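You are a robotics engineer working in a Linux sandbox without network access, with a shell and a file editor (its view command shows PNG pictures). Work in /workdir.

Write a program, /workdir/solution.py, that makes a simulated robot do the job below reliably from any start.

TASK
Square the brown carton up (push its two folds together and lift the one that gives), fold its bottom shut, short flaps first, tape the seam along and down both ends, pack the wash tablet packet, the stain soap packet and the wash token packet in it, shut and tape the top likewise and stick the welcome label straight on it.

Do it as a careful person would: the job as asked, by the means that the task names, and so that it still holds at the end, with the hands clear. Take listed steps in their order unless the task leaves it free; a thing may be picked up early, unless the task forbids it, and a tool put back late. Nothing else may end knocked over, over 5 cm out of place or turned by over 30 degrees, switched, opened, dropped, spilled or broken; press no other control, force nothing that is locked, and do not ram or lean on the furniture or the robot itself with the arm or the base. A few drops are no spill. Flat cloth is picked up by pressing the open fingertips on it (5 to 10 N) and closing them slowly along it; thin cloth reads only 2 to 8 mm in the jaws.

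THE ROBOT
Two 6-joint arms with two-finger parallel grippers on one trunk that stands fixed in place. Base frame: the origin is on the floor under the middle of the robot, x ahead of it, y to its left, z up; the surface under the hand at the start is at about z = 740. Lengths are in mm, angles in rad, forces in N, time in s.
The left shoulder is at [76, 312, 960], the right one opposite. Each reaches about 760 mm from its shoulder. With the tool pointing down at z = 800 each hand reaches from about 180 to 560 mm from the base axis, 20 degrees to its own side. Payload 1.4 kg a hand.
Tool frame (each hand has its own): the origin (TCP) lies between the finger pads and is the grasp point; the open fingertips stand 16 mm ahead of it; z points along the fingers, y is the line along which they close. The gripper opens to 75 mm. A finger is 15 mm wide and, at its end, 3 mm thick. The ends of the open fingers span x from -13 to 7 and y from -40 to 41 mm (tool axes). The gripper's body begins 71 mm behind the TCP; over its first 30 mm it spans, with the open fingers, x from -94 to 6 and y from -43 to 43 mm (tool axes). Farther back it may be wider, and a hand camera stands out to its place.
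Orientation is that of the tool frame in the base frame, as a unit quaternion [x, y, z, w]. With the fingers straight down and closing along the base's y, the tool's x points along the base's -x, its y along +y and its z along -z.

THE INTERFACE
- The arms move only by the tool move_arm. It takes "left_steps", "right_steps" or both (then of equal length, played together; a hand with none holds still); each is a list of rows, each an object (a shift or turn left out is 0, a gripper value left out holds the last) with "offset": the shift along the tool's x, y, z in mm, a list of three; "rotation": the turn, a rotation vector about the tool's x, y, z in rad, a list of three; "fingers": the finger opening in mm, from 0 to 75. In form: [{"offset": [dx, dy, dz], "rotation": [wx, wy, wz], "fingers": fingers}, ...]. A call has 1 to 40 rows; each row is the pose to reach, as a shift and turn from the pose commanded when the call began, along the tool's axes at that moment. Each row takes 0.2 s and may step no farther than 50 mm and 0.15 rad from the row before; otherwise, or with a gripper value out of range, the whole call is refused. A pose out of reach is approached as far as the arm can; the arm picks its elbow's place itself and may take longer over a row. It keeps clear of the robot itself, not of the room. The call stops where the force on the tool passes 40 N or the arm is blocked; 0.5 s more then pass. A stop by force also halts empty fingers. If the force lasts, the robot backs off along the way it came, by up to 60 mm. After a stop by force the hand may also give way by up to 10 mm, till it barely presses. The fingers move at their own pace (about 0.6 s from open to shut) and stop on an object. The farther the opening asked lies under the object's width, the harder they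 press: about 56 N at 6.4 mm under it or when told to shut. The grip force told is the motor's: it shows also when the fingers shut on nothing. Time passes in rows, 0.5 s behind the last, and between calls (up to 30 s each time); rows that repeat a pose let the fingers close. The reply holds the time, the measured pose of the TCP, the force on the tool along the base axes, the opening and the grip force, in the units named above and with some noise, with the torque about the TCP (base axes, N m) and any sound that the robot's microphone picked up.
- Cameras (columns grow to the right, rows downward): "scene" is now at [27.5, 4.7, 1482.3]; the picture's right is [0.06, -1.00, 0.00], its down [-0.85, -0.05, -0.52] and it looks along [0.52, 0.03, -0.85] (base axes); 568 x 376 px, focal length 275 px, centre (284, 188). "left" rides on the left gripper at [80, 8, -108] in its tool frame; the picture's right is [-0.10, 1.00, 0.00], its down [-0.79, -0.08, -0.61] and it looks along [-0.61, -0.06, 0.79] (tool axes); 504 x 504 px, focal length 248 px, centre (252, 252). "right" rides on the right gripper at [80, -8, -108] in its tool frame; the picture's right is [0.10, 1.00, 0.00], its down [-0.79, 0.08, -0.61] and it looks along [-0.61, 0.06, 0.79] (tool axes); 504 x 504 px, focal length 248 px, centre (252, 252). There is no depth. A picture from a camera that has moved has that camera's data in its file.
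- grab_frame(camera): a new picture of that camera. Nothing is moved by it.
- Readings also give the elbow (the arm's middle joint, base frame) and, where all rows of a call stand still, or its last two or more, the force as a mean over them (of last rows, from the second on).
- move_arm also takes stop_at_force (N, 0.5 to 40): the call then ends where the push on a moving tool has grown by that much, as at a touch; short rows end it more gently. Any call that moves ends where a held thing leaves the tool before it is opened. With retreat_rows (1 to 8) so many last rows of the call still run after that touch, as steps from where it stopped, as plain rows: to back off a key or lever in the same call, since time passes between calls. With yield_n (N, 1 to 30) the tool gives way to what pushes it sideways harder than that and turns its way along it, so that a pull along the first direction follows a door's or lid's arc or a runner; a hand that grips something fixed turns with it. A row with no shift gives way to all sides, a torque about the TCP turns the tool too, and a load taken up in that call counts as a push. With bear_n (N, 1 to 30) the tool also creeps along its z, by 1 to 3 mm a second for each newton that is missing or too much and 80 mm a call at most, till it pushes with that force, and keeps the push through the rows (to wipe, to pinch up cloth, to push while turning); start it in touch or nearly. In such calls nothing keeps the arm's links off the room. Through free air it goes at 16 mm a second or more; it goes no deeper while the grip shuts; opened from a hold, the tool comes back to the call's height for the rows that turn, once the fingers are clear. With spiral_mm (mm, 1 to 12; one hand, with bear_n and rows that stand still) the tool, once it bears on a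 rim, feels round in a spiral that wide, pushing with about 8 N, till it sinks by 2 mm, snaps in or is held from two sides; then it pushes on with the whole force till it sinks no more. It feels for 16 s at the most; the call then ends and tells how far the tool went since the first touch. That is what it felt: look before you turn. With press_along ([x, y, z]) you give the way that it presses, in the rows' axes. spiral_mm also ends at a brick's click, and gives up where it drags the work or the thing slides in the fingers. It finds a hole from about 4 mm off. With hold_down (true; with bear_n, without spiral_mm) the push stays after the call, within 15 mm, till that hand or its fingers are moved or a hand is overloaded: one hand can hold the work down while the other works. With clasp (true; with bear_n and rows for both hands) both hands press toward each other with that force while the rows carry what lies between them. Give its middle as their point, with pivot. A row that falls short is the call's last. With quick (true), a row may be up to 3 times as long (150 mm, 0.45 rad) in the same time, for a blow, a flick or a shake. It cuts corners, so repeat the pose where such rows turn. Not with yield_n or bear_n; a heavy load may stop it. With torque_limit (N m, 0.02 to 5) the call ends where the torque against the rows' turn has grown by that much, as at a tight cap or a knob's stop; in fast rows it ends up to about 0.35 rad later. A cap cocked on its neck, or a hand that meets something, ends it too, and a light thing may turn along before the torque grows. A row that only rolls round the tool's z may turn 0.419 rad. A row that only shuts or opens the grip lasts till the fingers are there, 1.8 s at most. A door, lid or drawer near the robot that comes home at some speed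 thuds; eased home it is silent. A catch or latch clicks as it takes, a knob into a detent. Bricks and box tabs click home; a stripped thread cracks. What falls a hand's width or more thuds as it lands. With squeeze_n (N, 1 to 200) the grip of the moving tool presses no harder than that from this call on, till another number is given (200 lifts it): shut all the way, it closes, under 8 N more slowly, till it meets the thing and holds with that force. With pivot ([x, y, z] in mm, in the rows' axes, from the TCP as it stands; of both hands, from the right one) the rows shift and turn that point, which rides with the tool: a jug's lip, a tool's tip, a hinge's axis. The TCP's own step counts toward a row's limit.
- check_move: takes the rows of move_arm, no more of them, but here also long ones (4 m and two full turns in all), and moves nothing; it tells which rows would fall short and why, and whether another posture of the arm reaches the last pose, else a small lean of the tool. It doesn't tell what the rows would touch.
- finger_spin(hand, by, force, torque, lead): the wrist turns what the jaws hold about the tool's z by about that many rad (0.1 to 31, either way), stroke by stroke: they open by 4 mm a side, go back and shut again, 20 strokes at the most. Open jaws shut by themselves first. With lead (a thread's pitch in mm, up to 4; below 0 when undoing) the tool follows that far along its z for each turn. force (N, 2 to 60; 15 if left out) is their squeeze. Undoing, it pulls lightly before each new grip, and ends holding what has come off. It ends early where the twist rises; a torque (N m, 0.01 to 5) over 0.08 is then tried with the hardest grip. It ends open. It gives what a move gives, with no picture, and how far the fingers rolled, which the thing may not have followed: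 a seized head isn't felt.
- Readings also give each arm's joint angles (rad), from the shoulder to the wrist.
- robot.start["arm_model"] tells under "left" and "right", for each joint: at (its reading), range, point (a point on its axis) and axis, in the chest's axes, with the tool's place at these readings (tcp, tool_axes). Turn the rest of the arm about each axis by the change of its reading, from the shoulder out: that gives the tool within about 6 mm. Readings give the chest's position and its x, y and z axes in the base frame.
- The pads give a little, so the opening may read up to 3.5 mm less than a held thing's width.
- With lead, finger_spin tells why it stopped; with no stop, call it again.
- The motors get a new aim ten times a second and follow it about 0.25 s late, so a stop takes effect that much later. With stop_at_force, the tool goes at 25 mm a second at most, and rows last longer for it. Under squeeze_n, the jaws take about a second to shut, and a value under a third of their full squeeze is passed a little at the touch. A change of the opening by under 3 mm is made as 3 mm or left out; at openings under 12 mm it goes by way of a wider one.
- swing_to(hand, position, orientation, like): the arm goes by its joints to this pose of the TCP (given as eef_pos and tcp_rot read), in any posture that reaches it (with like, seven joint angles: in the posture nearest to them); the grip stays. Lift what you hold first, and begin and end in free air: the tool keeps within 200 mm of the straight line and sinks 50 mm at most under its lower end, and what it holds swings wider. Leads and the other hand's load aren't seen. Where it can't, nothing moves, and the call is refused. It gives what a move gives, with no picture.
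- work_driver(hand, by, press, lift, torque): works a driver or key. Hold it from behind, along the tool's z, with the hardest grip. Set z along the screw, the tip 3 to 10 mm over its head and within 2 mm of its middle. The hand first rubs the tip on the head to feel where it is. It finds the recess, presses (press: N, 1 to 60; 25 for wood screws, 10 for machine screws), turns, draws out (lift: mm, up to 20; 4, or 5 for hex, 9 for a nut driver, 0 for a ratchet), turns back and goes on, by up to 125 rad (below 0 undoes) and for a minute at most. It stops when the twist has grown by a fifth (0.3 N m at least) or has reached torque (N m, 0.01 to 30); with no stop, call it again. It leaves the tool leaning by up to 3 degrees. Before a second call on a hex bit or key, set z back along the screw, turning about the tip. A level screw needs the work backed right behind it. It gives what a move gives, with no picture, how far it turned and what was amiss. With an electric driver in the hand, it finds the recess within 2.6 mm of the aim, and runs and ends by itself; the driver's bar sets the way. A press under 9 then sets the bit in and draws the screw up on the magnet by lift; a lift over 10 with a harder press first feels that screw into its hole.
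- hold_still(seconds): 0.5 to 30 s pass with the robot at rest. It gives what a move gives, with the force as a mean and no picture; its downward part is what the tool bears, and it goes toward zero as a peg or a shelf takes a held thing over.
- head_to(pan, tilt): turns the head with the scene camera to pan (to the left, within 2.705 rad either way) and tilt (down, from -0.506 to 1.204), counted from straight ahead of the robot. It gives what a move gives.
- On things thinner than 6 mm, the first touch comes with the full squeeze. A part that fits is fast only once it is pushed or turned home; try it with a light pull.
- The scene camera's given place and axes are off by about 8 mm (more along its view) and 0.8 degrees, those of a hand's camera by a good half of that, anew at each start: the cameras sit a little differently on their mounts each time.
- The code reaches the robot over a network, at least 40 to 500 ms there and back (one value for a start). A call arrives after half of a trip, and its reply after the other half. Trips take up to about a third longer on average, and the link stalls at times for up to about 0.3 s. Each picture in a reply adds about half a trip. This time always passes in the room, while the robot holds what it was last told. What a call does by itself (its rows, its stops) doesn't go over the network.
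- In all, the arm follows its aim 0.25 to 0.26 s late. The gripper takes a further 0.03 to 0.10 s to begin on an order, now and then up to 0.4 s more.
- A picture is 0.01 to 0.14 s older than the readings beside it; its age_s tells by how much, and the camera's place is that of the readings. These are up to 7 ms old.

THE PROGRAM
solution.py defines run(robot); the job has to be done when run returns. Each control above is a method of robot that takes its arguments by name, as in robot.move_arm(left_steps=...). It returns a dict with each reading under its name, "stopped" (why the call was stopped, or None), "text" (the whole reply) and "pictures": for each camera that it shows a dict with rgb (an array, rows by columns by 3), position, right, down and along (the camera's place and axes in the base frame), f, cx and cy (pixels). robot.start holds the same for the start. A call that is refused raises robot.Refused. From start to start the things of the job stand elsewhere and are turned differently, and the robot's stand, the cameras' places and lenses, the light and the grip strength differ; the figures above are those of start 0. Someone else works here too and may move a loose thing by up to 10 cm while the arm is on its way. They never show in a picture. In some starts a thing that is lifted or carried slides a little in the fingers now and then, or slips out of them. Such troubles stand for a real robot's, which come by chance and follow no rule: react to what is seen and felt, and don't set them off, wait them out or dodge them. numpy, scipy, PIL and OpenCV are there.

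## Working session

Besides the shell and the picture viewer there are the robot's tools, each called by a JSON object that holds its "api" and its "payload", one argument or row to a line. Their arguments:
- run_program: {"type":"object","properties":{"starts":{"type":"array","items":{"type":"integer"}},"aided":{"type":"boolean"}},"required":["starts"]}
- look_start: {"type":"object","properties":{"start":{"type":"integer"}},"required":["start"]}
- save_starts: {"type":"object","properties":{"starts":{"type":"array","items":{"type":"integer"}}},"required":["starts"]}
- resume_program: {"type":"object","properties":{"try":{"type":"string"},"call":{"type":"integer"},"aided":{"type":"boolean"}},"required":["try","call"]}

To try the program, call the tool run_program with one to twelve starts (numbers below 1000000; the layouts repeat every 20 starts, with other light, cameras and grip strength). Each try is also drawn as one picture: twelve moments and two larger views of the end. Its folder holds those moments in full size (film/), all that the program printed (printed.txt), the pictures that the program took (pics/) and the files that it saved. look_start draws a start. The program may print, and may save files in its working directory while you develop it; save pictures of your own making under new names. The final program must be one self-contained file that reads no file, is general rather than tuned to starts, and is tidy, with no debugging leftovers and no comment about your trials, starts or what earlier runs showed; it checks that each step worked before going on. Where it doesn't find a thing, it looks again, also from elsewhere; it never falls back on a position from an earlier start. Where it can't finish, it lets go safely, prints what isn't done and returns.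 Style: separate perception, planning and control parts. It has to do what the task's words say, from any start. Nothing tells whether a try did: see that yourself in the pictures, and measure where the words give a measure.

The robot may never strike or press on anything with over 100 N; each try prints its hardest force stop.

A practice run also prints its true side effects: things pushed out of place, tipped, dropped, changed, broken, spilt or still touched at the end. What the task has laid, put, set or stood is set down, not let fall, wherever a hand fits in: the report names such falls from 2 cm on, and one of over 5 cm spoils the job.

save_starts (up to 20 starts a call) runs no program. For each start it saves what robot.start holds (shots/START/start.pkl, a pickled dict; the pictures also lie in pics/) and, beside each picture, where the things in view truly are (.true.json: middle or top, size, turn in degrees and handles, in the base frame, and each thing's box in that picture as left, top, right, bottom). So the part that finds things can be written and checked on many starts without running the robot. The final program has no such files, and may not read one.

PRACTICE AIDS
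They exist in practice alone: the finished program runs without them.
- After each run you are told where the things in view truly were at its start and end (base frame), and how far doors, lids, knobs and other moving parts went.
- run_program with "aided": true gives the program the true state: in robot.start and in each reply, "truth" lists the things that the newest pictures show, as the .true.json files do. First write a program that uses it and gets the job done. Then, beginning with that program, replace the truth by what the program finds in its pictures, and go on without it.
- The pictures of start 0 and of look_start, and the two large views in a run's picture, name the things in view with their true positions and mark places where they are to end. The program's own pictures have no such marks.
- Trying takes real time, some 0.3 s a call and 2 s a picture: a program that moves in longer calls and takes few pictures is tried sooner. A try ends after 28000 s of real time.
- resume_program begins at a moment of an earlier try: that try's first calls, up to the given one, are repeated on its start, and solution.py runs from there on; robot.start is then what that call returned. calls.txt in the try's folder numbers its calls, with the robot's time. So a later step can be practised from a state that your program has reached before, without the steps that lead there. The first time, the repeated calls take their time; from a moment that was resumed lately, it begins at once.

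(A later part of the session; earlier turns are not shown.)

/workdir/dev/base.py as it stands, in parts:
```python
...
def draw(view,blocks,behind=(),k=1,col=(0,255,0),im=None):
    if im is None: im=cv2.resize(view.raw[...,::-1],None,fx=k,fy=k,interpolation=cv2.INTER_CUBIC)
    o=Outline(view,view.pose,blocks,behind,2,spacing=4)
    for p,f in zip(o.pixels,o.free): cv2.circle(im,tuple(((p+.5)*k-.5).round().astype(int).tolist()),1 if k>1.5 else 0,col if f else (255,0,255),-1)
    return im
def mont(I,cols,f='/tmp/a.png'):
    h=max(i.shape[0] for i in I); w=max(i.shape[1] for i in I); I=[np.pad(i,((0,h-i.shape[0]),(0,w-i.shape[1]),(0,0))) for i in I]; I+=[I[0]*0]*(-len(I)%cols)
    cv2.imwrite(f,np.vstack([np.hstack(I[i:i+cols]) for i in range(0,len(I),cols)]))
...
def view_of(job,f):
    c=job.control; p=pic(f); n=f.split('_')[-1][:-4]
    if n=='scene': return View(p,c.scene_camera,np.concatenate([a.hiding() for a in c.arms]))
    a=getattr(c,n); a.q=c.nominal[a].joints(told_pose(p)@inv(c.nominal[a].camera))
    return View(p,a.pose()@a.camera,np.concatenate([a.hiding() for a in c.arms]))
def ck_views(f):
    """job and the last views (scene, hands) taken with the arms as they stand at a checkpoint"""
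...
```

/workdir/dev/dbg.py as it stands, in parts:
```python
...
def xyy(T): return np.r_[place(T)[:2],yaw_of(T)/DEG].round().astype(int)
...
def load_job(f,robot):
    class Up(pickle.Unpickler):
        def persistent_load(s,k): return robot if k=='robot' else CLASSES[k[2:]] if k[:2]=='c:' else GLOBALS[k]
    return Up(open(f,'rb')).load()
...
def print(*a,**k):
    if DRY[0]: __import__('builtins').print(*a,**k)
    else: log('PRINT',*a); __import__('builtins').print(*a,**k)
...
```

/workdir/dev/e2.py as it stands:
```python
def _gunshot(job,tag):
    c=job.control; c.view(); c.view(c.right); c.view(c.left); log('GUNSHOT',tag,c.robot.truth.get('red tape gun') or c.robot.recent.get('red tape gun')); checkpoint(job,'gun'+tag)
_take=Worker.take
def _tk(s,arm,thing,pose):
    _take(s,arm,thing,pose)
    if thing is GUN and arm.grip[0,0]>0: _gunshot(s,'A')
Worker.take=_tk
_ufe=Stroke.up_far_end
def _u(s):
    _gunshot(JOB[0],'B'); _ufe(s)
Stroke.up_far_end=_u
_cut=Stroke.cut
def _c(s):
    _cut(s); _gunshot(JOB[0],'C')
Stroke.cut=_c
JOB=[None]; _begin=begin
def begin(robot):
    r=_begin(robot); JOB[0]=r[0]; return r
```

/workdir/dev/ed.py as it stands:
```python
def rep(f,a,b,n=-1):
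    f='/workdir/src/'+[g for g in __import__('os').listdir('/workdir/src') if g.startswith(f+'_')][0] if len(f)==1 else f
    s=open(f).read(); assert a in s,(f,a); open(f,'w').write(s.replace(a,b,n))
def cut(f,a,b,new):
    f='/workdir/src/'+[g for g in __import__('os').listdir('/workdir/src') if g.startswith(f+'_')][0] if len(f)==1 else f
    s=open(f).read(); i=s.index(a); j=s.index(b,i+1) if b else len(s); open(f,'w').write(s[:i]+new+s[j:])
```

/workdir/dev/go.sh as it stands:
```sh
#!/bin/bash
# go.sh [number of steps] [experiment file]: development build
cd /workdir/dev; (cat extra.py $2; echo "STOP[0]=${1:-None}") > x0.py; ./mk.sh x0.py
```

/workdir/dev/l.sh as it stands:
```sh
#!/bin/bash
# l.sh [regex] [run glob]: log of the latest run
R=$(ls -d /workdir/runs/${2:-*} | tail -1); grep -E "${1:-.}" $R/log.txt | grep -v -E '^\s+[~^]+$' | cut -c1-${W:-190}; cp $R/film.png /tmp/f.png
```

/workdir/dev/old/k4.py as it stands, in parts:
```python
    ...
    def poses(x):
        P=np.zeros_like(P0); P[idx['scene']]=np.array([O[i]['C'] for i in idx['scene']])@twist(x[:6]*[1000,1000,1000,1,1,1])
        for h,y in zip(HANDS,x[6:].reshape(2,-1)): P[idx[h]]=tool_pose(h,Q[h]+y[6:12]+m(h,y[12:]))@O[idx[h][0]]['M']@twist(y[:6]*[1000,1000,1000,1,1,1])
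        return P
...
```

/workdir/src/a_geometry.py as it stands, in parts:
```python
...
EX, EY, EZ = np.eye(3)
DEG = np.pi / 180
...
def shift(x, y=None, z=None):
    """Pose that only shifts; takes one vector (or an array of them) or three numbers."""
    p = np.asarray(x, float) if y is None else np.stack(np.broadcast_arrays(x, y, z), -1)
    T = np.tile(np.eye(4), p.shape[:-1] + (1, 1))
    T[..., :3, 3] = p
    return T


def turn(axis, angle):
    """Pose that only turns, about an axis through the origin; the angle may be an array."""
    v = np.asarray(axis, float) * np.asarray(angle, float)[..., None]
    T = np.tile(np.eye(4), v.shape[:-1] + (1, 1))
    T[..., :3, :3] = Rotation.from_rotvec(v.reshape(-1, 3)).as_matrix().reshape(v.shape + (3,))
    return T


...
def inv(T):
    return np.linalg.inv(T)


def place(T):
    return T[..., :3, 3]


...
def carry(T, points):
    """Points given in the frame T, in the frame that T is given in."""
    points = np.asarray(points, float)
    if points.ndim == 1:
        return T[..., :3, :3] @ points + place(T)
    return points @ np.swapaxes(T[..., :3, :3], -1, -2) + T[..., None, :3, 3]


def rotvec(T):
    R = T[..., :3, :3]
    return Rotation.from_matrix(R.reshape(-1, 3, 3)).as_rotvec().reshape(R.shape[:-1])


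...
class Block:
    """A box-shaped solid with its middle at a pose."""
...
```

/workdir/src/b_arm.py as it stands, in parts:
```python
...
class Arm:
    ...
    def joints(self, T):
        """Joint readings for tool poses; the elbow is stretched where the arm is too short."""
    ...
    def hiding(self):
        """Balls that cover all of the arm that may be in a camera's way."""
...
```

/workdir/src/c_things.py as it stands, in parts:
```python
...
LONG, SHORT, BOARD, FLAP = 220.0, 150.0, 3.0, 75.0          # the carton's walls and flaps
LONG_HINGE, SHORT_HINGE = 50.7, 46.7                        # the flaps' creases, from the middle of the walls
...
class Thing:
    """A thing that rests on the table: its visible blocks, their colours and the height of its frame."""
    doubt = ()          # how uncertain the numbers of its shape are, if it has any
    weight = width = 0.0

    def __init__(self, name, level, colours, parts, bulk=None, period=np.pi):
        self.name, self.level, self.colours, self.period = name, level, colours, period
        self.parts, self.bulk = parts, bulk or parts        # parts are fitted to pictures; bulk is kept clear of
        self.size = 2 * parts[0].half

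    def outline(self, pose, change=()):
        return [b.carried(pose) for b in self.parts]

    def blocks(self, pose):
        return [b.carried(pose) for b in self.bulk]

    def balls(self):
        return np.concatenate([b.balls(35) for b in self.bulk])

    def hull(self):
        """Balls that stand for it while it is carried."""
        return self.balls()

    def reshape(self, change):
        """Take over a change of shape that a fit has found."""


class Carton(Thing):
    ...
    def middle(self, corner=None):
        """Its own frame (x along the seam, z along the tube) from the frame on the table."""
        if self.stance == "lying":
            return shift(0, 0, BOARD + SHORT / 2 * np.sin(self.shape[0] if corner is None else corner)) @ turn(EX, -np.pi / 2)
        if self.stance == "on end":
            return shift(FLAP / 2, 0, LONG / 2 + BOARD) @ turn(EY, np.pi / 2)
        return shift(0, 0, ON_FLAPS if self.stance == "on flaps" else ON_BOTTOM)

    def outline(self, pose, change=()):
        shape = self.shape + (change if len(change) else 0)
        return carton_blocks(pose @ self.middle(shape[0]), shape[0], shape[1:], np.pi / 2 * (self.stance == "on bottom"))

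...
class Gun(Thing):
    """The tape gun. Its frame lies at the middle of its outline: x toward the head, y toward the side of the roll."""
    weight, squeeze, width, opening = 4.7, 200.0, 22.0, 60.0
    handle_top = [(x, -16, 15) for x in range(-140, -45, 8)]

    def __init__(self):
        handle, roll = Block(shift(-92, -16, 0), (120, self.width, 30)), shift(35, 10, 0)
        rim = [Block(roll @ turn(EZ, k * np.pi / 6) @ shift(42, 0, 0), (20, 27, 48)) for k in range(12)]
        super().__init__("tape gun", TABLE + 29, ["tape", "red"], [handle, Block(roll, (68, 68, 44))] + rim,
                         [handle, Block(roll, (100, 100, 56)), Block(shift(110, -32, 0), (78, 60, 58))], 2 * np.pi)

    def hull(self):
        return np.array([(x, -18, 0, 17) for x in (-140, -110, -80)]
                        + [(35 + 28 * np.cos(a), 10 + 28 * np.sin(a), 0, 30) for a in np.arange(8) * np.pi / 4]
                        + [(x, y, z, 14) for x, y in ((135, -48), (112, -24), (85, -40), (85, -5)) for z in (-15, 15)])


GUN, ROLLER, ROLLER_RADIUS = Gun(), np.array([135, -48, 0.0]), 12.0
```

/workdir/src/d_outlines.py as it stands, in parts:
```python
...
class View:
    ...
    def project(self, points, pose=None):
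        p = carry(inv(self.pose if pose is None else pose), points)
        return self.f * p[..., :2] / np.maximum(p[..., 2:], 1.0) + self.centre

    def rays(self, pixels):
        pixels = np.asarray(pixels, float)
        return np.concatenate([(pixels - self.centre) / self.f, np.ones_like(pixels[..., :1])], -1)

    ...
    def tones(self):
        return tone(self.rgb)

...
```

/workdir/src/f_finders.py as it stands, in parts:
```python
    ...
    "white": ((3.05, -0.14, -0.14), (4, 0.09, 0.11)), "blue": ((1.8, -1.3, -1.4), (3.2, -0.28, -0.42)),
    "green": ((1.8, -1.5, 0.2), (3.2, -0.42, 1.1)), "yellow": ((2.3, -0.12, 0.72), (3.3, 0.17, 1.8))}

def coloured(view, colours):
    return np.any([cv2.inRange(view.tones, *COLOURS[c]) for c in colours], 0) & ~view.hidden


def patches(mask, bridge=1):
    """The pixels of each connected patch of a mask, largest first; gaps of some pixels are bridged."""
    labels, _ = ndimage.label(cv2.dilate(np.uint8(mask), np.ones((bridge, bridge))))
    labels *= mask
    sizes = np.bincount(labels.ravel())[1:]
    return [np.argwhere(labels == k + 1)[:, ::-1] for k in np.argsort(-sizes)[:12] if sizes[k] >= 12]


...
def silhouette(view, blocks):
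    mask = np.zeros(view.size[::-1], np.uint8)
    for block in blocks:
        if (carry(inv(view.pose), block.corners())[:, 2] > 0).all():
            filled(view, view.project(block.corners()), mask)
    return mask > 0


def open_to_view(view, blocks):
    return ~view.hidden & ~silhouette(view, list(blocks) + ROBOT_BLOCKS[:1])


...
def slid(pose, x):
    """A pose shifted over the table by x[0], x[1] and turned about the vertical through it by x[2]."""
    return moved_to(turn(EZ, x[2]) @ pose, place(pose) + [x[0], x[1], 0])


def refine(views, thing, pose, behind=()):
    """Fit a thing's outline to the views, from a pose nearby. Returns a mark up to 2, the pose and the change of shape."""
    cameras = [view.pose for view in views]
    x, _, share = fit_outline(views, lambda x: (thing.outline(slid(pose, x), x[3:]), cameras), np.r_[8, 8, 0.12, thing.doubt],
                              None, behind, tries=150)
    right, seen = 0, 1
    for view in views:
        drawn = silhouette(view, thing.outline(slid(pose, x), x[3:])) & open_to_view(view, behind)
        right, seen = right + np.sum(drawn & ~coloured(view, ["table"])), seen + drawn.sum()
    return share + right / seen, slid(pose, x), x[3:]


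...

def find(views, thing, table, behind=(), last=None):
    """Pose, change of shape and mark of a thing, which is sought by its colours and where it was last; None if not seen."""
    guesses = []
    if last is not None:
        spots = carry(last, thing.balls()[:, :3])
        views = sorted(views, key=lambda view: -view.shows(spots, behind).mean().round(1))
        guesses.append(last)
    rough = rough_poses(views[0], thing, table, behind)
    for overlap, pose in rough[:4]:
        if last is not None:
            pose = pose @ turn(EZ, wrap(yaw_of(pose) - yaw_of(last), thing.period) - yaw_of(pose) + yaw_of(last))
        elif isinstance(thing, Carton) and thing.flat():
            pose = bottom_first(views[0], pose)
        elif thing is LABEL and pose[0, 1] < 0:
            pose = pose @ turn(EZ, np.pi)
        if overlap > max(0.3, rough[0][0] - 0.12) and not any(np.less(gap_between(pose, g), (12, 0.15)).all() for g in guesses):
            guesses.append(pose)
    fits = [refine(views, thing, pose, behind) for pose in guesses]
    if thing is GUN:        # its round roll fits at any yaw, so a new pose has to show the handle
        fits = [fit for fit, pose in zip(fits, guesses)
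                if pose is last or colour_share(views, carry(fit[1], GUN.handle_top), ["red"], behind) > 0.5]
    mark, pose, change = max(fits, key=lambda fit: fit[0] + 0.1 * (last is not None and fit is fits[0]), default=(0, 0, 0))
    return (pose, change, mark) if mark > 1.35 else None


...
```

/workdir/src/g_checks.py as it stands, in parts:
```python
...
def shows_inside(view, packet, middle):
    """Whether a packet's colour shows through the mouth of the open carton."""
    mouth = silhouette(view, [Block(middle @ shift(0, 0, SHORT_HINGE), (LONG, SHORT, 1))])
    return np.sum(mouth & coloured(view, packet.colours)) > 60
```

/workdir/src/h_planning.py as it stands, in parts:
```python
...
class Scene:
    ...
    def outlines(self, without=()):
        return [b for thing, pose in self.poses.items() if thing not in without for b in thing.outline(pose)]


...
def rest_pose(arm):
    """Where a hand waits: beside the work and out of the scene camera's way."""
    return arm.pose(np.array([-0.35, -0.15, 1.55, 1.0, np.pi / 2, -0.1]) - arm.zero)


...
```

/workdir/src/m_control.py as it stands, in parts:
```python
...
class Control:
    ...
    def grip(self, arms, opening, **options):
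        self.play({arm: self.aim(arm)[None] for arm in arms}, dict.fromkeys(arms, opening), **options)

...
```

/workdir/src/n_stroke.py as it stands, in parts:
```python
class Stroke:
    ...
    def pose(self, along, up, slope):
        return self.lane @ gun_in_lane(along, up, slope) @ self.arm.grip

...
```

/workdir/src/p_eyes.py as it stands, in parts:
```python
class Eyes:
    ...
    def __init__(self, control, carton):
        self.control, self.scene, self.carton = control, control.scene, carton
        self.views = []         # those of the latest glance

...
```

View /tmp/a.png

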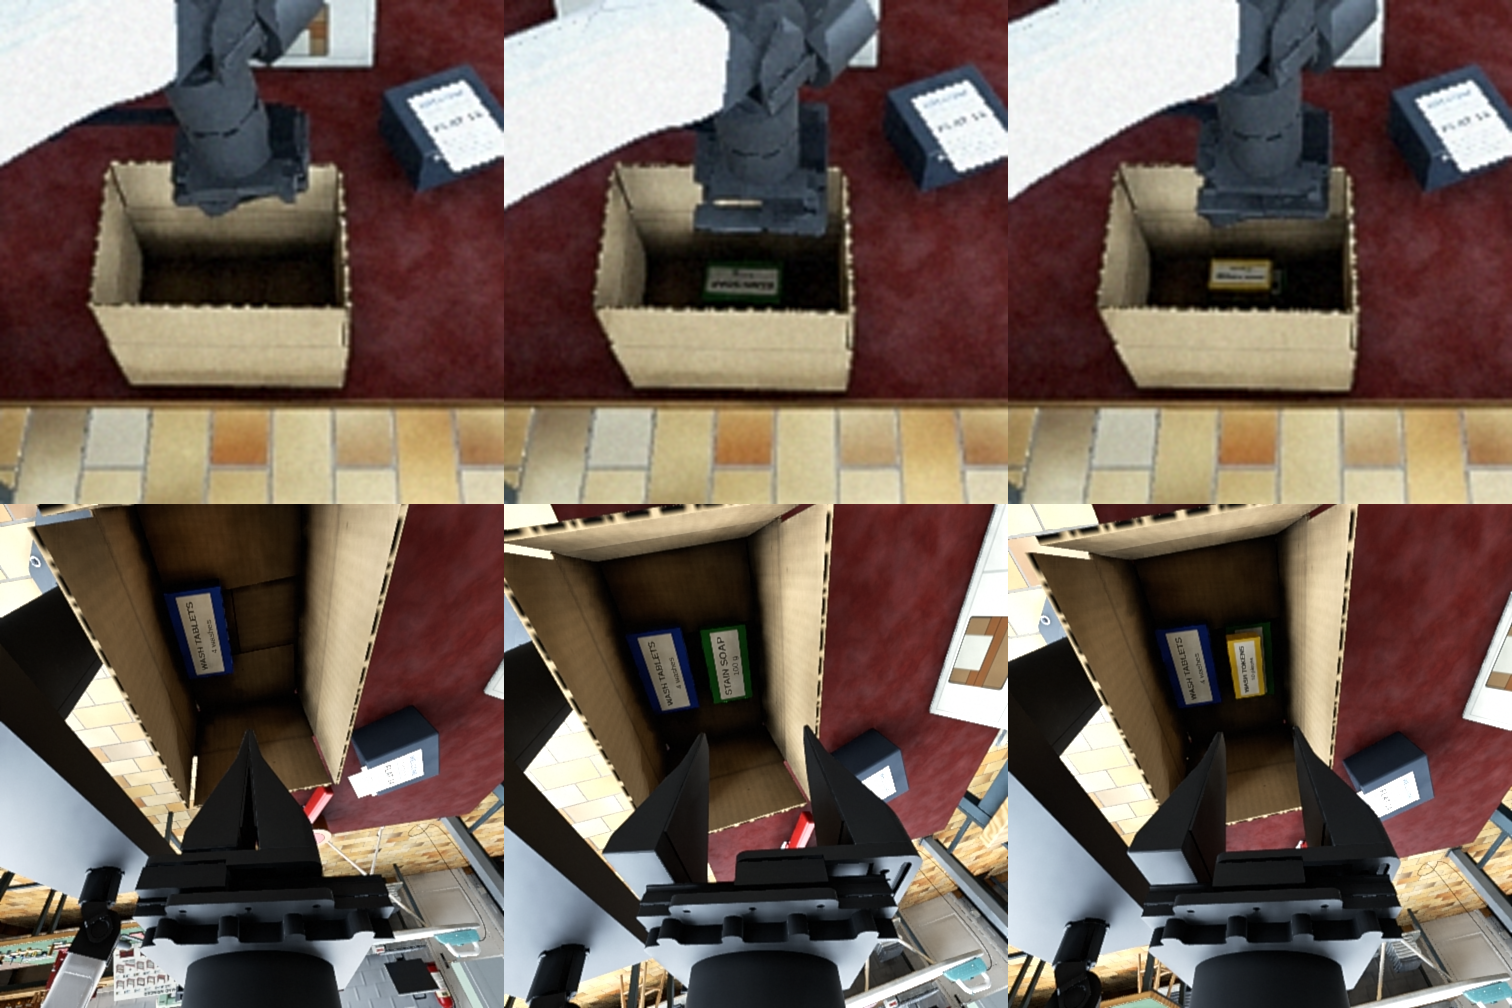

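```bash
cd /workdir/dev; cat > t_in.py <<'E'
from base import *
np.set_printoptions(precision=2)
I=[]
for f in ('ck_8-pack_558','ck_9-pack_582','x'):
    if f!='x': job,V=ck_views('/workdir/runs/096_start17/%s.pkl'%f)
    else: V=[view_of(job,'/workdir/runs/096_start17/pics/%s.png'%n) for n in('657_left','656_scene')][::-1]
    mid=job.scene.poses[job.carton]@job.carton.middle()
    for v in V:
        mouth=silhouette(v,[Block(mid@shift(0,0,SHORT_HINGE),(LONG,SHORT,1))])&~v.hidden
        t=v.tones[mouth]
        print(f,mouth.sum(),'b',np.percentile(t[:,0],[1,50,99]),'r',np.percentile(t[:,1],[.3,2,50,99]),'y',np.percentile(t[:,2],[.3,2,50,90,98,99.7]))
    v=V[1]; im=np.uint8(np.clip(np.dstack([(v.tones[...,2]+1)*90,(v.tones[...,1]+1)*128,v.tones[...,0]*70]),0,255)); I.append(im)
    if f=='x':
        ys=mouth&(v.tones[...,2]>.9); print(ys.sum(),np.percentile(v.tones[ys],[5,50,95],axis=0))
        ys=mouth&(v.tones[...,2]<.9)&(v.tones[...,2]>.6); print(ys.sum(),np.percentile(v.tones[ys],[5,50,95],axis=0))
E
python3 t_in.py
```

```text
ck_8-pack_558 3135 b [1.61 2.53 3.17] r [0.03 0.05 0.11 0.36] y [0.01 0.1  0.22 0.39 0.52 0.6 ]
ck_8-pack_558 42654 b [1.55 2.14 3.  ] r [-0.58 -0.34  0.29  0.46] y [-0.88 -0.8   0.39  0.59  0.65  0.68]
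ck_9-pack_582 2681 b [1.55 2.64 3.17] r [-0.64 -0.49  0.07  0.33] y [-0.04  0.01  0.2   0.35  0.55  0.66]
ck_9-pack_582 39129 b [1.55 2.1  3.03] r [-1.05 -0.83  0.15  0.4 ] y [-0.91 -0.82  0.26  0.56  0.88  1.07]
x 2756 b [1.54 2.67 3.17] r [-0.21 -0.03  0.08  0.36] y [-0.04  0.02  0.2   0.35  0.67  0.96]
x 36953 b [1.55 2.06 3.06] r [-0.66 -0.42  0.19  0.4 ] y [-0.93 -0.82  0.27  0.57  1.01  1.48]
878 [[2.14 0.19 0.94]
 [2.6  0.22 1.22]
 [2.76 0.37 1.54]]
946 [[ 1.75 -0.74  0.6 ]
 [ 2.16  0.26  0.64]
 [ 2.79  0.35  0.86]]
```

```bash
cd /workdir/dev; python3 - <<'E'
from ed import *
rep('f','''"yellow": ((2.3, -0.12, 0.72), (3.3, 0.17, 1.8))}''','''"yellow": ((2.3, -0.12, 0.72), (3.3, 0.17, 1.8)),
    "blue in the carton": ((1.6, -1.3, -1.4), (3.2, 0, -0.25)), "green in the carton": ((1.6, -1.5, 0.1), (3.2, -0.3, 1.4)),
    "yellow in the carton": ((1.9, -0.1, 0.85), (3.3, 0.5, 2.2))}''')
rep('g','coloured(view, packet.colours)) > 60','coloured(view, [packet.colours[0] + " in the carton"])) > 60')
E
./go.sh None e2.py
```

```text
(no output)
```

{"api": "resume_program", "payload": {
  "try": "096_start17",
  "call": 582,
  "aided": true
}}

```text
start 17: the program ran to its end; ended at 1436 s after 304 calls; force stops 0; side effects: none; picture: runs/097_start17/film.png
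truly, at the start (base frame, mm): brown carton middle [419.0, 190.0, 742.0], turned -68.0 degrees; wash tablet packet middle [661.0, 489.0, 758.0], turned -91.0 degrees; brown carton inside top [378.0, 173.0, 818.0], turned -68.0 degrees; stain soap packet middle [718.0, 378.0, 755.0], turned 92.0 degrees; wash token packet middle [619.0, 268.0, 755.0], turned 148.0 degrees; welcome label middle [607.0, -177.0, 815.0], turned -66.0 degrees; brown carton back bottom flap middle [394.0, 18.0, 751.0], turned to 0.0 degrees (shut 90.0, open 0.0); brown carton left wall middle [406.0, 223.0, 748.0], turned to 2.0 degrees (shut 90.0, open 0.0); brown carton left bottom flap middle [327.0, 190.0, 748.0], turned to 0.0 degrees (shut 90.0, open 0.0); brown carton front bottom flap middle [337.0, 156.0, 742.0], turned to 0.0 degrees (shut 90.0, open 0.0); brown carton left top flap middle [484.0, 255.0, 748.0], turned to 0.0 degrees (shut 90.0, open 0.0); brown carton back wall middle [476.0, 51.0, 751.0], turned to 178.0 degrees (shut 90.0, open 0.0); brown carton front top flap middle [501.0, 224.0, 742.0], turned to 0.0 degrees (shut 90.0, open 0.0); brown carton back top flap middle [558.0, 85.0, 751.0], turned to 0.0 degrees (shut 90.0, open 0.0); label feeder middle [631.0, -167.0, 777.0], turned -66.0 degrees
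truly, at the end (base frame, mm): brown carton middle [404.0, 9.0, 792.0], turned 160.0 degrees; welcome label middle [417.0, 52.0, 845.0], turned -111.0 degrees; brown carton back top flap middle [437.0, 119.0, 843.0], turned to 90.4 degrees (shut 90.0, open 0.0); brown carton right top flap middle [358.0, 109.0, 836.0], turned to 94.7 degrees (shut 90.0, open 0.0); brown carton back wall middle [450.0, 155.0, 792.0], turned to 92.6 degrees (shut 90.0, open 0.0); red tape gun middle [590.0, -375.0, 769.0], turned -19.0 degrees; brown carton right wall middle [322.0, 120.0, 792.0], turned to 87.4 degrees (shut 90.0, open 0.0)
truly, parts that move: brown carton back bottom flap turns from 90 (shut) to 0 (open) degrees: 0 at the start, 0 to 90.3 on the way, 90 at the end; brown carton left wall turns from 90 (shut) to 0 (open) degrees: 2 at the start, 2 to 87.4 on the way, 87.4 at the end; brown carton left bottom flap turns from 90 (shut) to 0 (open) degrees: 0 at the start, 0 to 90 on the way, 89.7 at the end; brown carton front bottom flap turns from 90 (shut) to 0 (open) degrees: 0 at the start, 0 to 90.2 on the way, 90 at the end; brown carton left top flap turns from 90 (shut) to 0 (open) degrees: 0 at the start, 0 to 167.3 on the way, 92.7 at the end; brown carton back wall turns from 90 (shut) to 0 (open) degrees: 178 at the start, 92.6 to 178 on the way, 92.6 at the end; brown carton front top flap turns from 90 (shut) to 0 (open) degrees: 0 at the start, -0.7 to 90.4 on the way, 90.3 at the end; brown carton back top flap turns from 90 (shut) to 0 (open) degrees: 0 at the start, -0.3 to 90.5 on the way, 90.4 at the end
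Trouble (stick the label on): a move ended early: right hand out of reach, approached as far as the arm can: row 12 (row 12: the arm would meet the other arm; short by 5.0 mm and 0.0 rad).
Done.
```

```bash
cd /workdir/dev; W=230 ./l.sh "STEP|SEE|RAISE|HALT|FAIL|CK|time|GUNSHOT|FINAL" | head -120
```

```text
time 919.6 [(0, 919.6, np.float64(0.6)), (34, 885.6, np.float64(16.0)), (231, 836.4, np.float64(263.5))]
==== STEP pack the wash token packet #582
STEP lower_in wash token packet
SEE #586 wash token packet 1.92 [499 422 150] err [-8.9 10.5  0. ]
SEE #593 carton 1.91 [383  86 -91] [87 -1 -2  2  1] err [-4.3  8.6  0.4] z792 W87 BB=90 FB=90 LB=90 RB=90
SEE #601 carton 1.98 [382  85 -91] [87  0 -1  2  1] err [-5.3  6.8  0.2] z792 W87 BB=90 FB=90 RB=90
CK 10-pack 602
==== STEP fold the top shut #602
STEP fold_short_flaps
SEE #608 carton 1.85 [381  85 -91] [86  1 -1 -1 -1] err [-6.8  7.5  0.5] z792 W87 BB=90 FB=90 LB=90 RB=90
   HALT stopped in row 5 (left hand): the held thing left the tool; the commanded pose is now the measured one gap 69
   HALT stopped in row 1 (right hand): the held thing left the tool; the commanded pose is now the measured one gap 74
   HALT stopped in row 1 (right hand): the held thing left the tool; the commanded pose is now the measured one gap 77
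SEE #625 carton 1.82 [381  87 -92] [87  2 94 -1 97] err [-6.2  6.6  0.5] z792 W87 BB=90 LB=90 LT=93 RB=90 RT=95
CK fold_short_flaps 626
STEP turn_by_flap 
SEE #629 carton 1.90 [382  86 -92] [87  1 93  2 97] err [-5.3  6.6  0.4] z792 W87 BB=90 FB=90 LB=90 LT=93 RT=95
SEE #640 carton 1.69 [421  90 -21] [88 -1 93  0 96] err [-6.5  7.1  0.8] z792 W87 BB=90 FB=90 LB=90 LT=93 RT=95
CK turn_by_flap 641
STEP fold_long_flap left
SEE #646 carton 1.79 [422  90 -20] [88 -1 93 -2 96] err [-5.9  7.2  1.2] z792 W87 BB=90 FB=90 LB=90 LT=93 RT=95
SEE #669 carton 1.80 [424  92 -20] [87 47 94 -6 96] err [-3.8  8.8  0.6] z792 W87 BB=90 BT=44 FB=90 LB=90 LT=93 RT=95
CK fold_long_flap 670
STEP fold_long_flap right
SEE #675 carton 1.77 [420  87 -20] [86 39 94  1 95] err [-7.5  3.4  0.5] z792 W87 BB=90 BT=44 FB=90 LB=90 LT=93 RT=95
SEE #695 carton 1.71 [423  85 -20] [87 45 94 48 96] err [-4.6  2.3  0.1] z792 W87 BB=90 BT=44 FT=47 LB=90 LT=93 RT=95
CK fold_long_flap 696
CK 11-fold 697
==== STEP tape the top #697
STEP fetch_gun
SEE #701 tape gun 0.00 LOST
SEE #704 tape gun 1.82 [ 491 -398 -107] err [-5.2  4.3  0.8]
SEE #707 tape gun 0.00 LOST
SEE #709 tape gun 1.82 [ 491 -398 -107] err [-5.3  4.4  0.7]
SEE #712 tape gun 0.00 LOST
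SEE #714 tape gun 1.82 [ 491 -398 -107] err [-5.2  4.1  0.9]
SEE #717 tape gun 1.50 [ 493 -398 -107] err [-3.2  3.5  0.5]
GUNSHOT A {'name': 'red tape gun', 'centre': [497.0, -403.0, 769.0], 'size': [307.0, 125.0, 58.0], 'yaw': -108.0, 'tilt': 0, 'foot_top_z': [740.0, 798.0], 'handles': [[510.0, -308.0, 769.0]]}
CK gunA 724
CK fetch_gun 726
STEP lay_strip
STEP hold_flaps_down
SEE #729 carton 1.94 [421  91 -20] [87 41 92 46 95] err [-6.1  7.5  0.4] z792 W87 BT=44 FB=90 FT=47 LB=90 LT=93 RT=95
SEE #737 carton 1.66 [417  89 -19] [87 88 92 91 95] err [-10.3   6.3   1.1] z792 W87 BT=90 FB=90 FT=90 LB=90 LT=93 RB=90 RT=95
GUNSHOT B {'name': 'red tape gun', 'centre': [614.0, 16.0, 1004.0], 'size': [307.0, 125.0, 58.0], 'yaw': 159.0, 'tilt': 90, 'foot_top_z': [848.0, 1160.0], 'handles': [[601.0, 20.0, 1098.0]]}
CK gunB 744
GUNSHOT C {'name': 'red tape gun', 'centre': [251.0, 146.0, 941.0], 'size': [307.0, 125.0, 58.0], 'yaw': -22.0, 'tilt': 88, 'foot_top_z': [778.0, 1104.0], 'handles': [[188.0, 171.0, 1009.0]]}
CK gunC 792
STEP put_back right
SEE #803 tape gun 1.55 [ 488 -399 -109] err [-3.9  1.9  0.5]
SEE #808 carton 1.76 [421  91 -20] [87 86 92 88 95] err [-6.3  7.7  0.7] z792 W87 BT=90 FT=90 LT=93 RT=95
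CK 12-tape 809
==== STEP put the tape gun back #809
STEP carry_low right tape gun 
SEE #813 tape gun 1.50 [ 487 -399 -108] err [-5.   2.3  0.5]
SEE #827 tape gun 1.54 [ 587 -373  -19] err [-3.3  2.1  0.1]
CK 13-put 828
==== STEP stick the label on #828
STEP move_shut 
CK move_shut 830
STEP peel_label 
SEE #833 label 1.99 [ 600 -174  -66] err [-7.   2.5  0.1]
CK peel_label 846
STEP lay_label 
SEE #850 carton 1.95 [420  87 -20] [88 86 92 88 95] err [-7.5  4.1  0.2] z792 W87 BT=90 FT=90 RT=95
   HALT right hand out of reach, approached as far as the arm can: row 12 (row 12: the arm would meet the other arm; short by 5.0 mm and 0.0 rad) gap 11
RAISE a move ended early: right hand out of reach, approached as far as the arm can: row 12 (row 12: the arm would meet the other arm; short by 5.0 mm and 0.0 rad) follow:1709 < lay_label:2650 < stick_label:2604 < step:2936 < atte
STEP recover
SEE #867 carton 1.76 [421  90 -19] [88 86 92 88 95] err [-6.1  7.8  0.7] z792 W87 BT=90 FT=90 RT=95
STEP smooth_label
SEE #871 carton 1.63 [421  90 -19] [87 75 90 61 95] err [-6.5  7.6  0.6] z792 W87 BT=90 FT=90 RT=95
SEE #882 carton 1.62 [421  90 -19] [87 77 89 61 95] err [-6.3  7.7  0.5] z792 W87 BT=90 FT=90 RT=95
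CK 14-stick 883
FINAL {'carton': ([404.0, 9.0, 792.0], 160.0), 'welcome label': ([417.0, 52.0, 845.0], -111.0), 'red tape gun': ([590.0, -375.0, 769.0], -19.0)}
```

View /workdir/runs/097_start17/film.png

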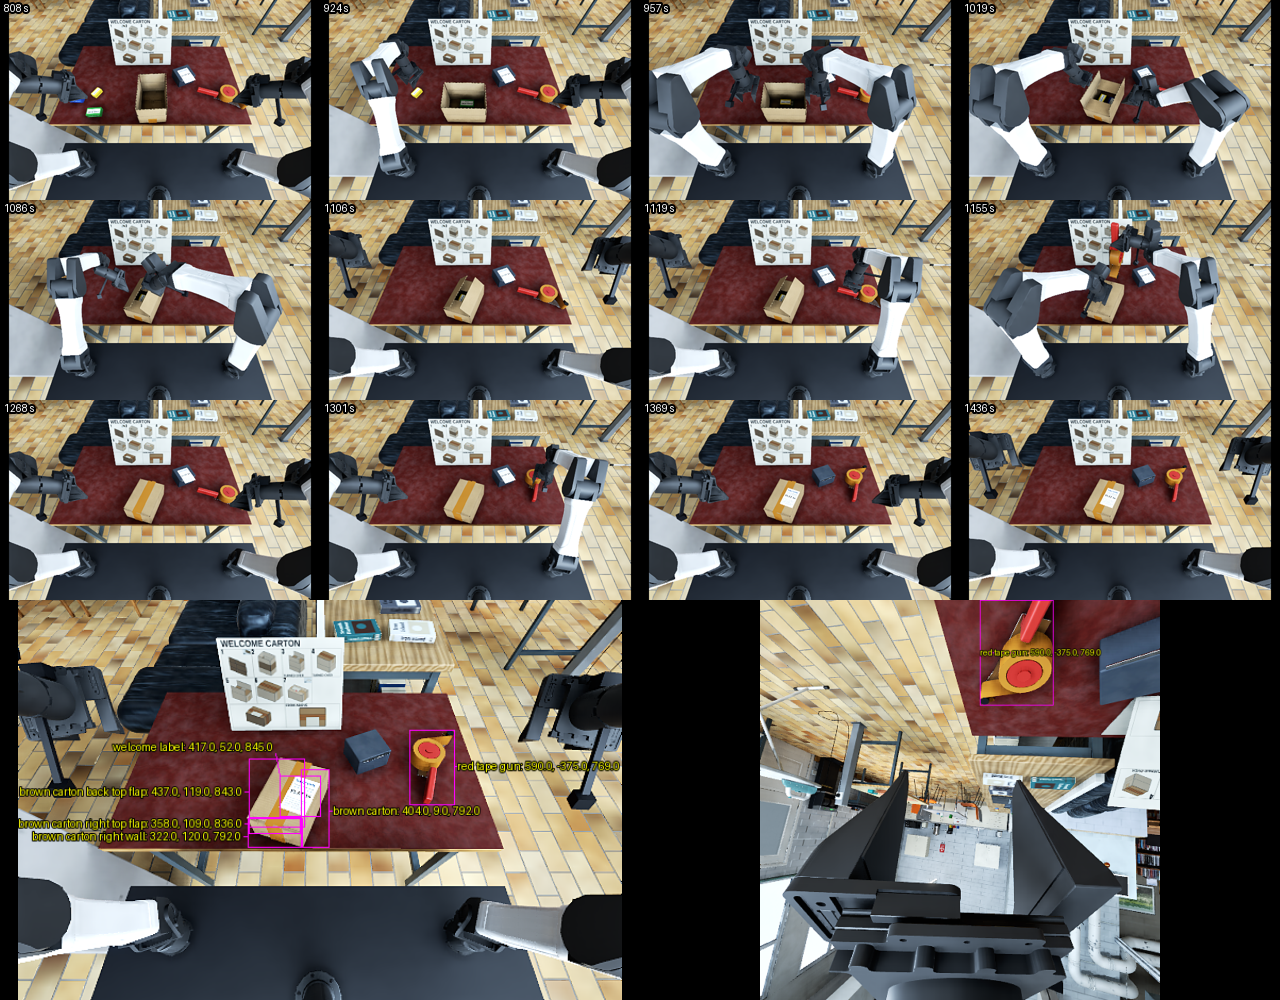

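```bash
cd /workdir/dev; cat > t_g4.py <<'E'
from base import *
I=[]
for f in ('ck_gunA_724','ck_gunB_744','ck_gunC_792'):
    job,V=ck_views('/workdir/runs/097_start17/%s.pkl'%f); R=job.right
    P=R.pose()@inv(R.grip); g=R.holding; R.holding=None
    for v in V: v.hiding=np.concatenate([a.hiding() for a in job.arms]); v.hiding=v.hiding[np.linalg.norm(v.hiding[:,:3]-place(v.pose),axis=1)>v.hiding[:,3]+25]
    I+=[draw(V[1],GUN.outline(P))]
    a=draw(V[0],GUN.outline(P),k=3); c=(V[0].project(place(P))*3).astype(int); c=np.clip(c,252,[3*568-252,3*376-252]); I.append(a[c[1]-252:c[1]+252,c[0]-252:c[0]+252])
mont(I[::2]+I[1::2],3)
E
python3 t_g4.py; grep -n "" ../runs/097_start17/calls.txt | sed -n '1,3p'; ls ../runs/097_start17/pics | grep png | sed -n '20,48p' | paste -s
```

```text
1:1 0.8 s swing_to
2:2 2.6 s move_arm
3:3 3.5 s swing_to
702_scene.png	703_left.png	704_right.png	725_scene.png	726_left.png	727_right.png	731_scene.png	732_right.png	733_left.png	751_scene.png	752_left.png	753_right.png	756_scene.png	758_scene.png	759_right.png	762_scene.png	764_scene.png	765_right.png	767_scene.png	769_scene.png	770_right.png	772_scene.png	774_scene.png	775_right.png	779_scene.png	780_right.png	781_left.png	786_scene.png	787_left.png
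```

View /tmp/a.png

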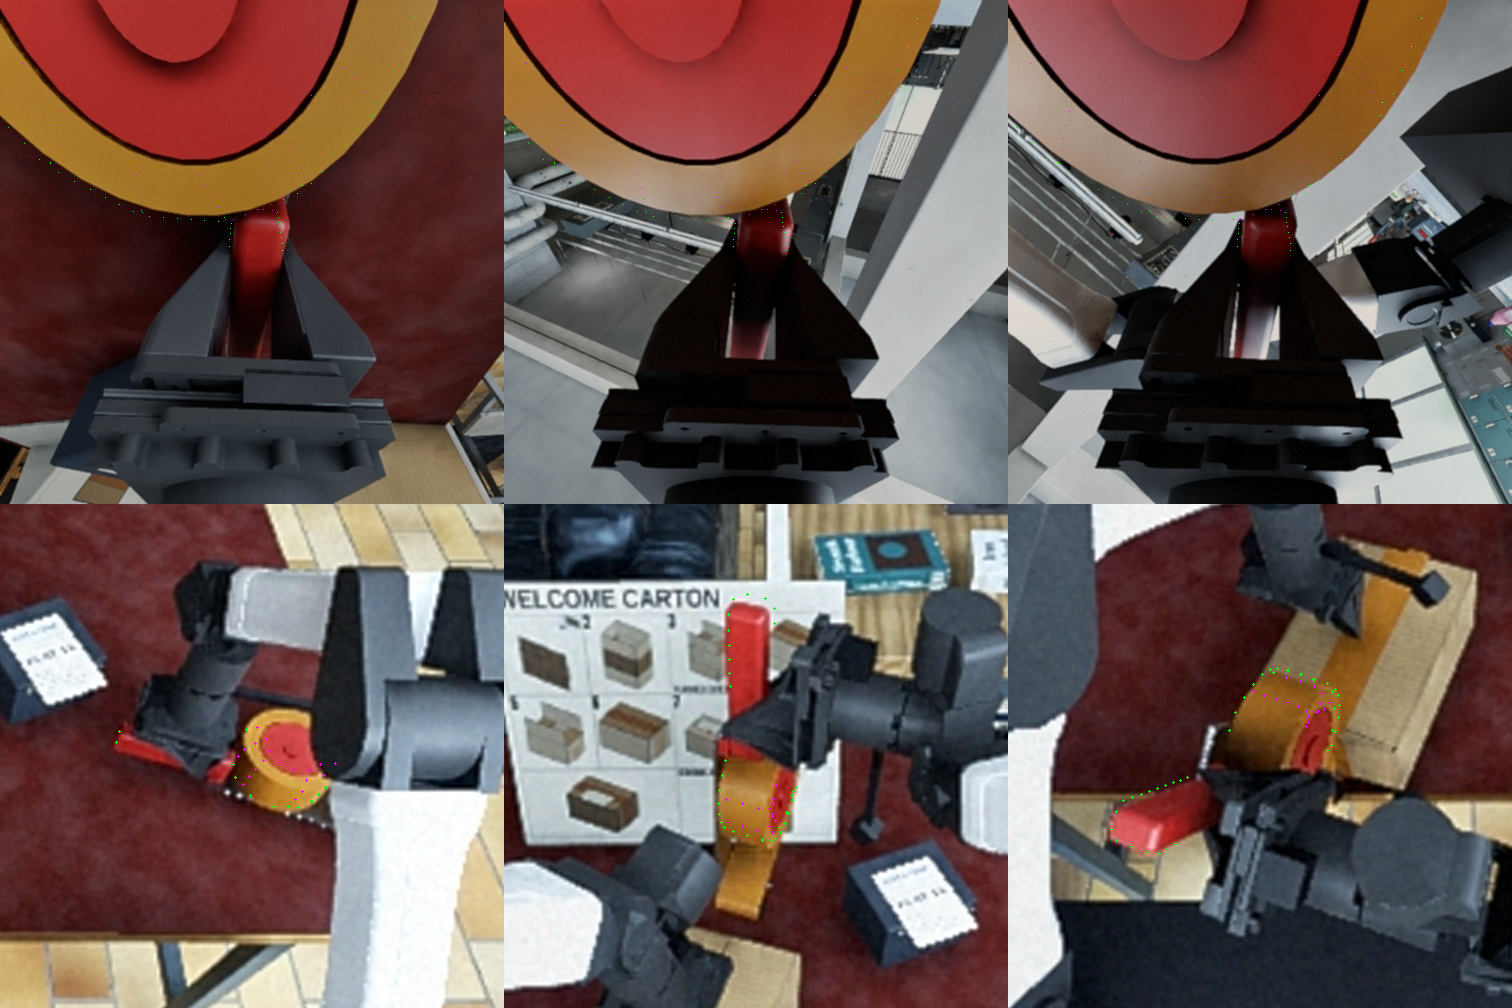

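```bash
cd /workdir/dev; cat > t_g5.py <<'E'
from base import *
from scipy.optimize import least_squares
np.set_printoptions(precision=2)
for f in ('ck_gunA_724','ck_gunB_744','ck_gunC_792'):
    job,V=ck_views('/workdir/runs/097_start17/%s.pkl'%f); R=job.right; v=V[1]
    cam=R.grip@R.camera   # camera in gun frame
    dark=cv2.morphologyEx(v.tones[...,0],cv2.MORPH_BLACKHAT,np.ones((11,11)))
    m=dark>.35; m[175:]=0; m[:,400:]=0
    P=patches(m,3)[0]
    def res(x,r=38,h=24):
        T=R.grip@shift(x[0],x[3],x[1])@turn(EY,x[2])@R.camera; d=v.rays(P)@T[:3,:3].T; p=place(T)+d*(h-T[2,3])/d[:,2:]
        return np.hypot(p[:,0]-35,p[:,1]-10)-r
    s=least_squares(res,np.zeros(4),loss='cauchy',f_scale=.7); print(f,len(P),place(R.grip),s.x*[1,1,57.3,1],res(s.x).std(),np.sqrt(np.diag(np.linalg.inv(s.jac.T@s.jac)))*[1,1,57.3,1]*3)
    s=least_squares(lambda x:res([x[0],0,0,x[1]],x[2],x[3]),[0,0,38,24],loss='cauchy',f_scale=.7); print('   ',s.x, np.percentile(dark[P[:,1],P[:,0]],[10,50,90]))
    s=least_squares(lambda x:res([x[0],0,0,x[1]],x[2],24),[0,0,38],loss='cauchy',f_scale=.7); print('   ',s.x)
job=load_job('/workdir/runs/097_start17/ck_11-fold_697.pkl',None)[0]; I=[]; sc=job.scene; job.left.q=job.left.joints(rest_pose(job.left))
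V=[view_of(job,'/workdir/runs/097_start17/pics/%s.png'%n) for n in('765_right','764_scene')][::-1]
m,P,_=refine(V,GUN,sc.poses[GUN],sc.outlines([GUN])); print(m,xyy(P))
a=draw(V[0],GUN.outline(P),k=3); c=(V[0].project(place(P))*3).astype(int); c=np.clip(c,378,[3*568-378,3*376-378]); mont([a[c[1]-378:c[1]+378,c[0]-378:c[0]+378],draw(V[1],GUN.outline(P),k=1.51)],2)
E
python3 t_g5.py
```

```text
ck_gunA_724 2815 [-49.32 -16.    -6.85] [-3.25  3.84  3.8  -0.97] 0.4464721354760105 [1.79 5.48 3.94 0.22]
    [  7.19 -18.16  -0.    96.  ] [0.44 0.75 1.02]
    [-4.4  -1.15 37.16]
ck_gunB_744 2990 [-49.32 -16.    -6.85] [-2.52  5.72  5.2  -0.98] 0.464117300487538 [1.96 5.34 3.9  0.22]
    [  7.19 -18.16  -0.    96.  ] [0.48 0.92 1.13]
    [-4.31 -1.11 37.14]
ck_gunC_792 3079 [-49.32 -16.    -6.85] [-3.01  5.87  5.1  -1.59] 0.47311288540333496 [1.97 5.41 3.92 0.21]
    [  7.19 -18.16   0.    96.  ] [0.46 0.88 1.3 ]
    [-4.8  -1.67 37.25]
1.2940522042287674 [ 493 -399 -107]
```

View /tmp/a.png

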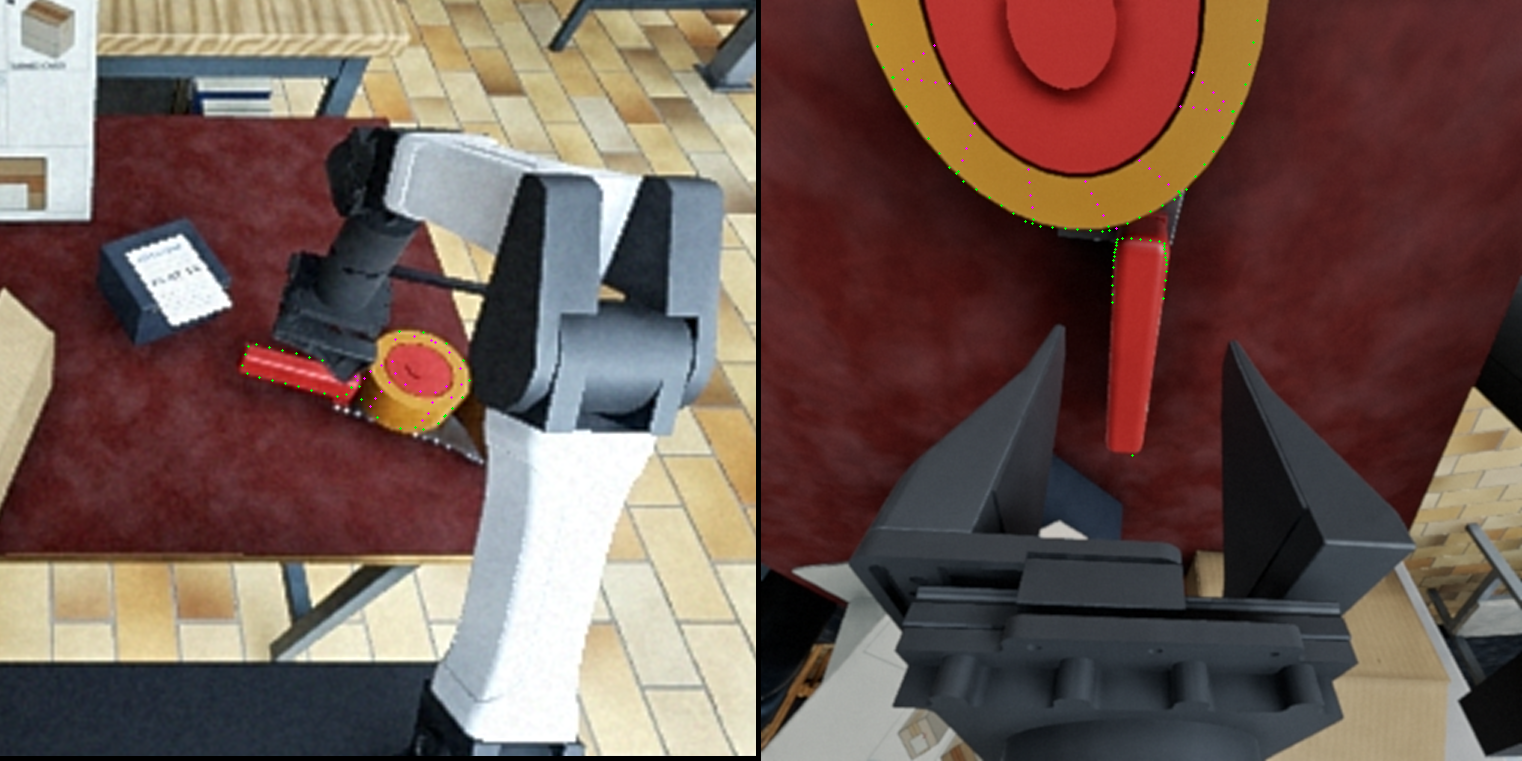

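```bash
cd /workdir/dev; python3 - <<'E'
from ed import *
rep('c','''        rim = [Block(roll @ turn(EZ, k * np.pi / 6) @ shift(42, 0, 0), (20, 27, 48)) for k in range(12)]''',
'''        rim = [Block(roll @ turn(EZ, k * np.pi / 10) @ shift(44.5, 0, 0), (15, 16.4, 48)) for k in range(20)]''')
rep('c','''    weight = width = 0.0
''','''    red_parts = 0       # so many of its first parts may look like the table
    weight = width = 0.0
''')
rep('c','''    weight, squeeze, width, opening = 4.7, 200.0, 22.0, 60.0
''','''    weight, squeeze, width, opening, red_parts = 4.7, 200.0, 22.0, 60.0, 2
''')
rep('f','''        drawn = silhouette(view, thing.outline(slid(pose, x), x[3:])) & open_to_view(view, behind)
        right, seen''','''        blocks = thing.outline(slid(pose, x), x[3:])
        drawn = silhouette(view, blocks) & open_to_view(view, [*behind, *blocks[:thing.red_parts]])
        right, seen''')
rep('f','''def find(views''','''def seen_grip(views, thing, hand, grip):
    """The grip on a thing that may have slid or turned between the pads, from the scene camera's view and the hand's own."""
    def slipped(x):
        return grip @ shift(x[:3]) @ turn(EY, x[3])

    def model(x):
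        return thing.outline(hand @ inv(slipped(x))), [shift(x[4:]) @ views[0].pose, views[1].pose]

    x, _, share = fit_outline(views, model, [6, 1, 3, 0.09, 3, 3, 3], tries=300)
    return slipped(x) if share > 0.6 else grip


def find(views''')
E
cat > t_g6.py <<'E'
from base import *
np.set_printoptions(precision=1)
job=load_job('/workdir/runs/097_start17/ck_11-fold_697.pkl',None)[0]; sc=job.scene; job.left.q=job.left.joints(rest_pose(job.left))
for a,b in ((758,759),(764,765),(769,770),(774,775)):
    V=[view_of(job,'/workdir/runs/097_start17/pics/%s.png'%n) for n in('%d_right'%b,'%d_scene'%a)][::-1]
    t=time.time(); m,P,_=refine(V,GUN,sc.poses[GUN],sc.outlines([GUN])); print('%.2f'%m,xyy(P),'%.1f'%(time.time()-t))
_fo=fit_outline
def fit_outline(*a,**k):
    global LAST; LAST=_fo(*a,**k); return LAST
rng=np.random.default_rng(0); I=[]
for f in ('ck_gunB_744','ck_gunC_792'):
    job,V=ck_views('/workdir/runs/097_start17/%s.pkl'%f); R=job.right; R.holding=None
    for v in V: v.__init__(dict(f=v.f,cx=v.centre[0]+.5,cy=v.centre[1]+.5,rgb=v.raw),v.pose,np.concatenate([a.hiding() for a in job.arms]))
    for d in [(0,0,0),(0,0,7),(0,0,-7),(0,0,12),(10,0,0),(-10,0,0),(0,5,0),(0,-5,0),(8,4,-5)]:
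        g=seen_grip(V[:2],GUN,R.pose(),R.grip@shift(d[0],0,d[1])@turn(EY,d[2]*DEG)); e=inv(R.grip)@g; G=R.pose()@inv(g)
        print(f,d,'->',place(e),'%.1f'%(rotvec(e)[1]/DEG),'share %.2f'%LAST[2],'tilt %.1f'%(np.arccos(G[2,2])/DEG),'roller',carry(G,ROLLER),LAST[0][4:])
E
python3 t_g6.py
```

```text
1.72 [ 492 -400 -108] 0.1
1.71 [ 492 -399 -108] 0.1
1.75 [ 492 -398 -108] 0.1
1.76 [ 492 -398 -108] 0.1Traceback (most recent call last):
  File "/workdir/dev/t_g6.py", line 16, in <module>
    print(f,d,'->',place(e),'%.1f'%(rotvec(e)[1]/DEG),'share %.2f'%LAST[2],'tilt %.1f'%(np.arccos(G[2,2])/DEG),'roller',carry(G,ROLLER),LAST[0][4:])
                                                                   ^^^^
NameError: name 'LAST' is not defined
```

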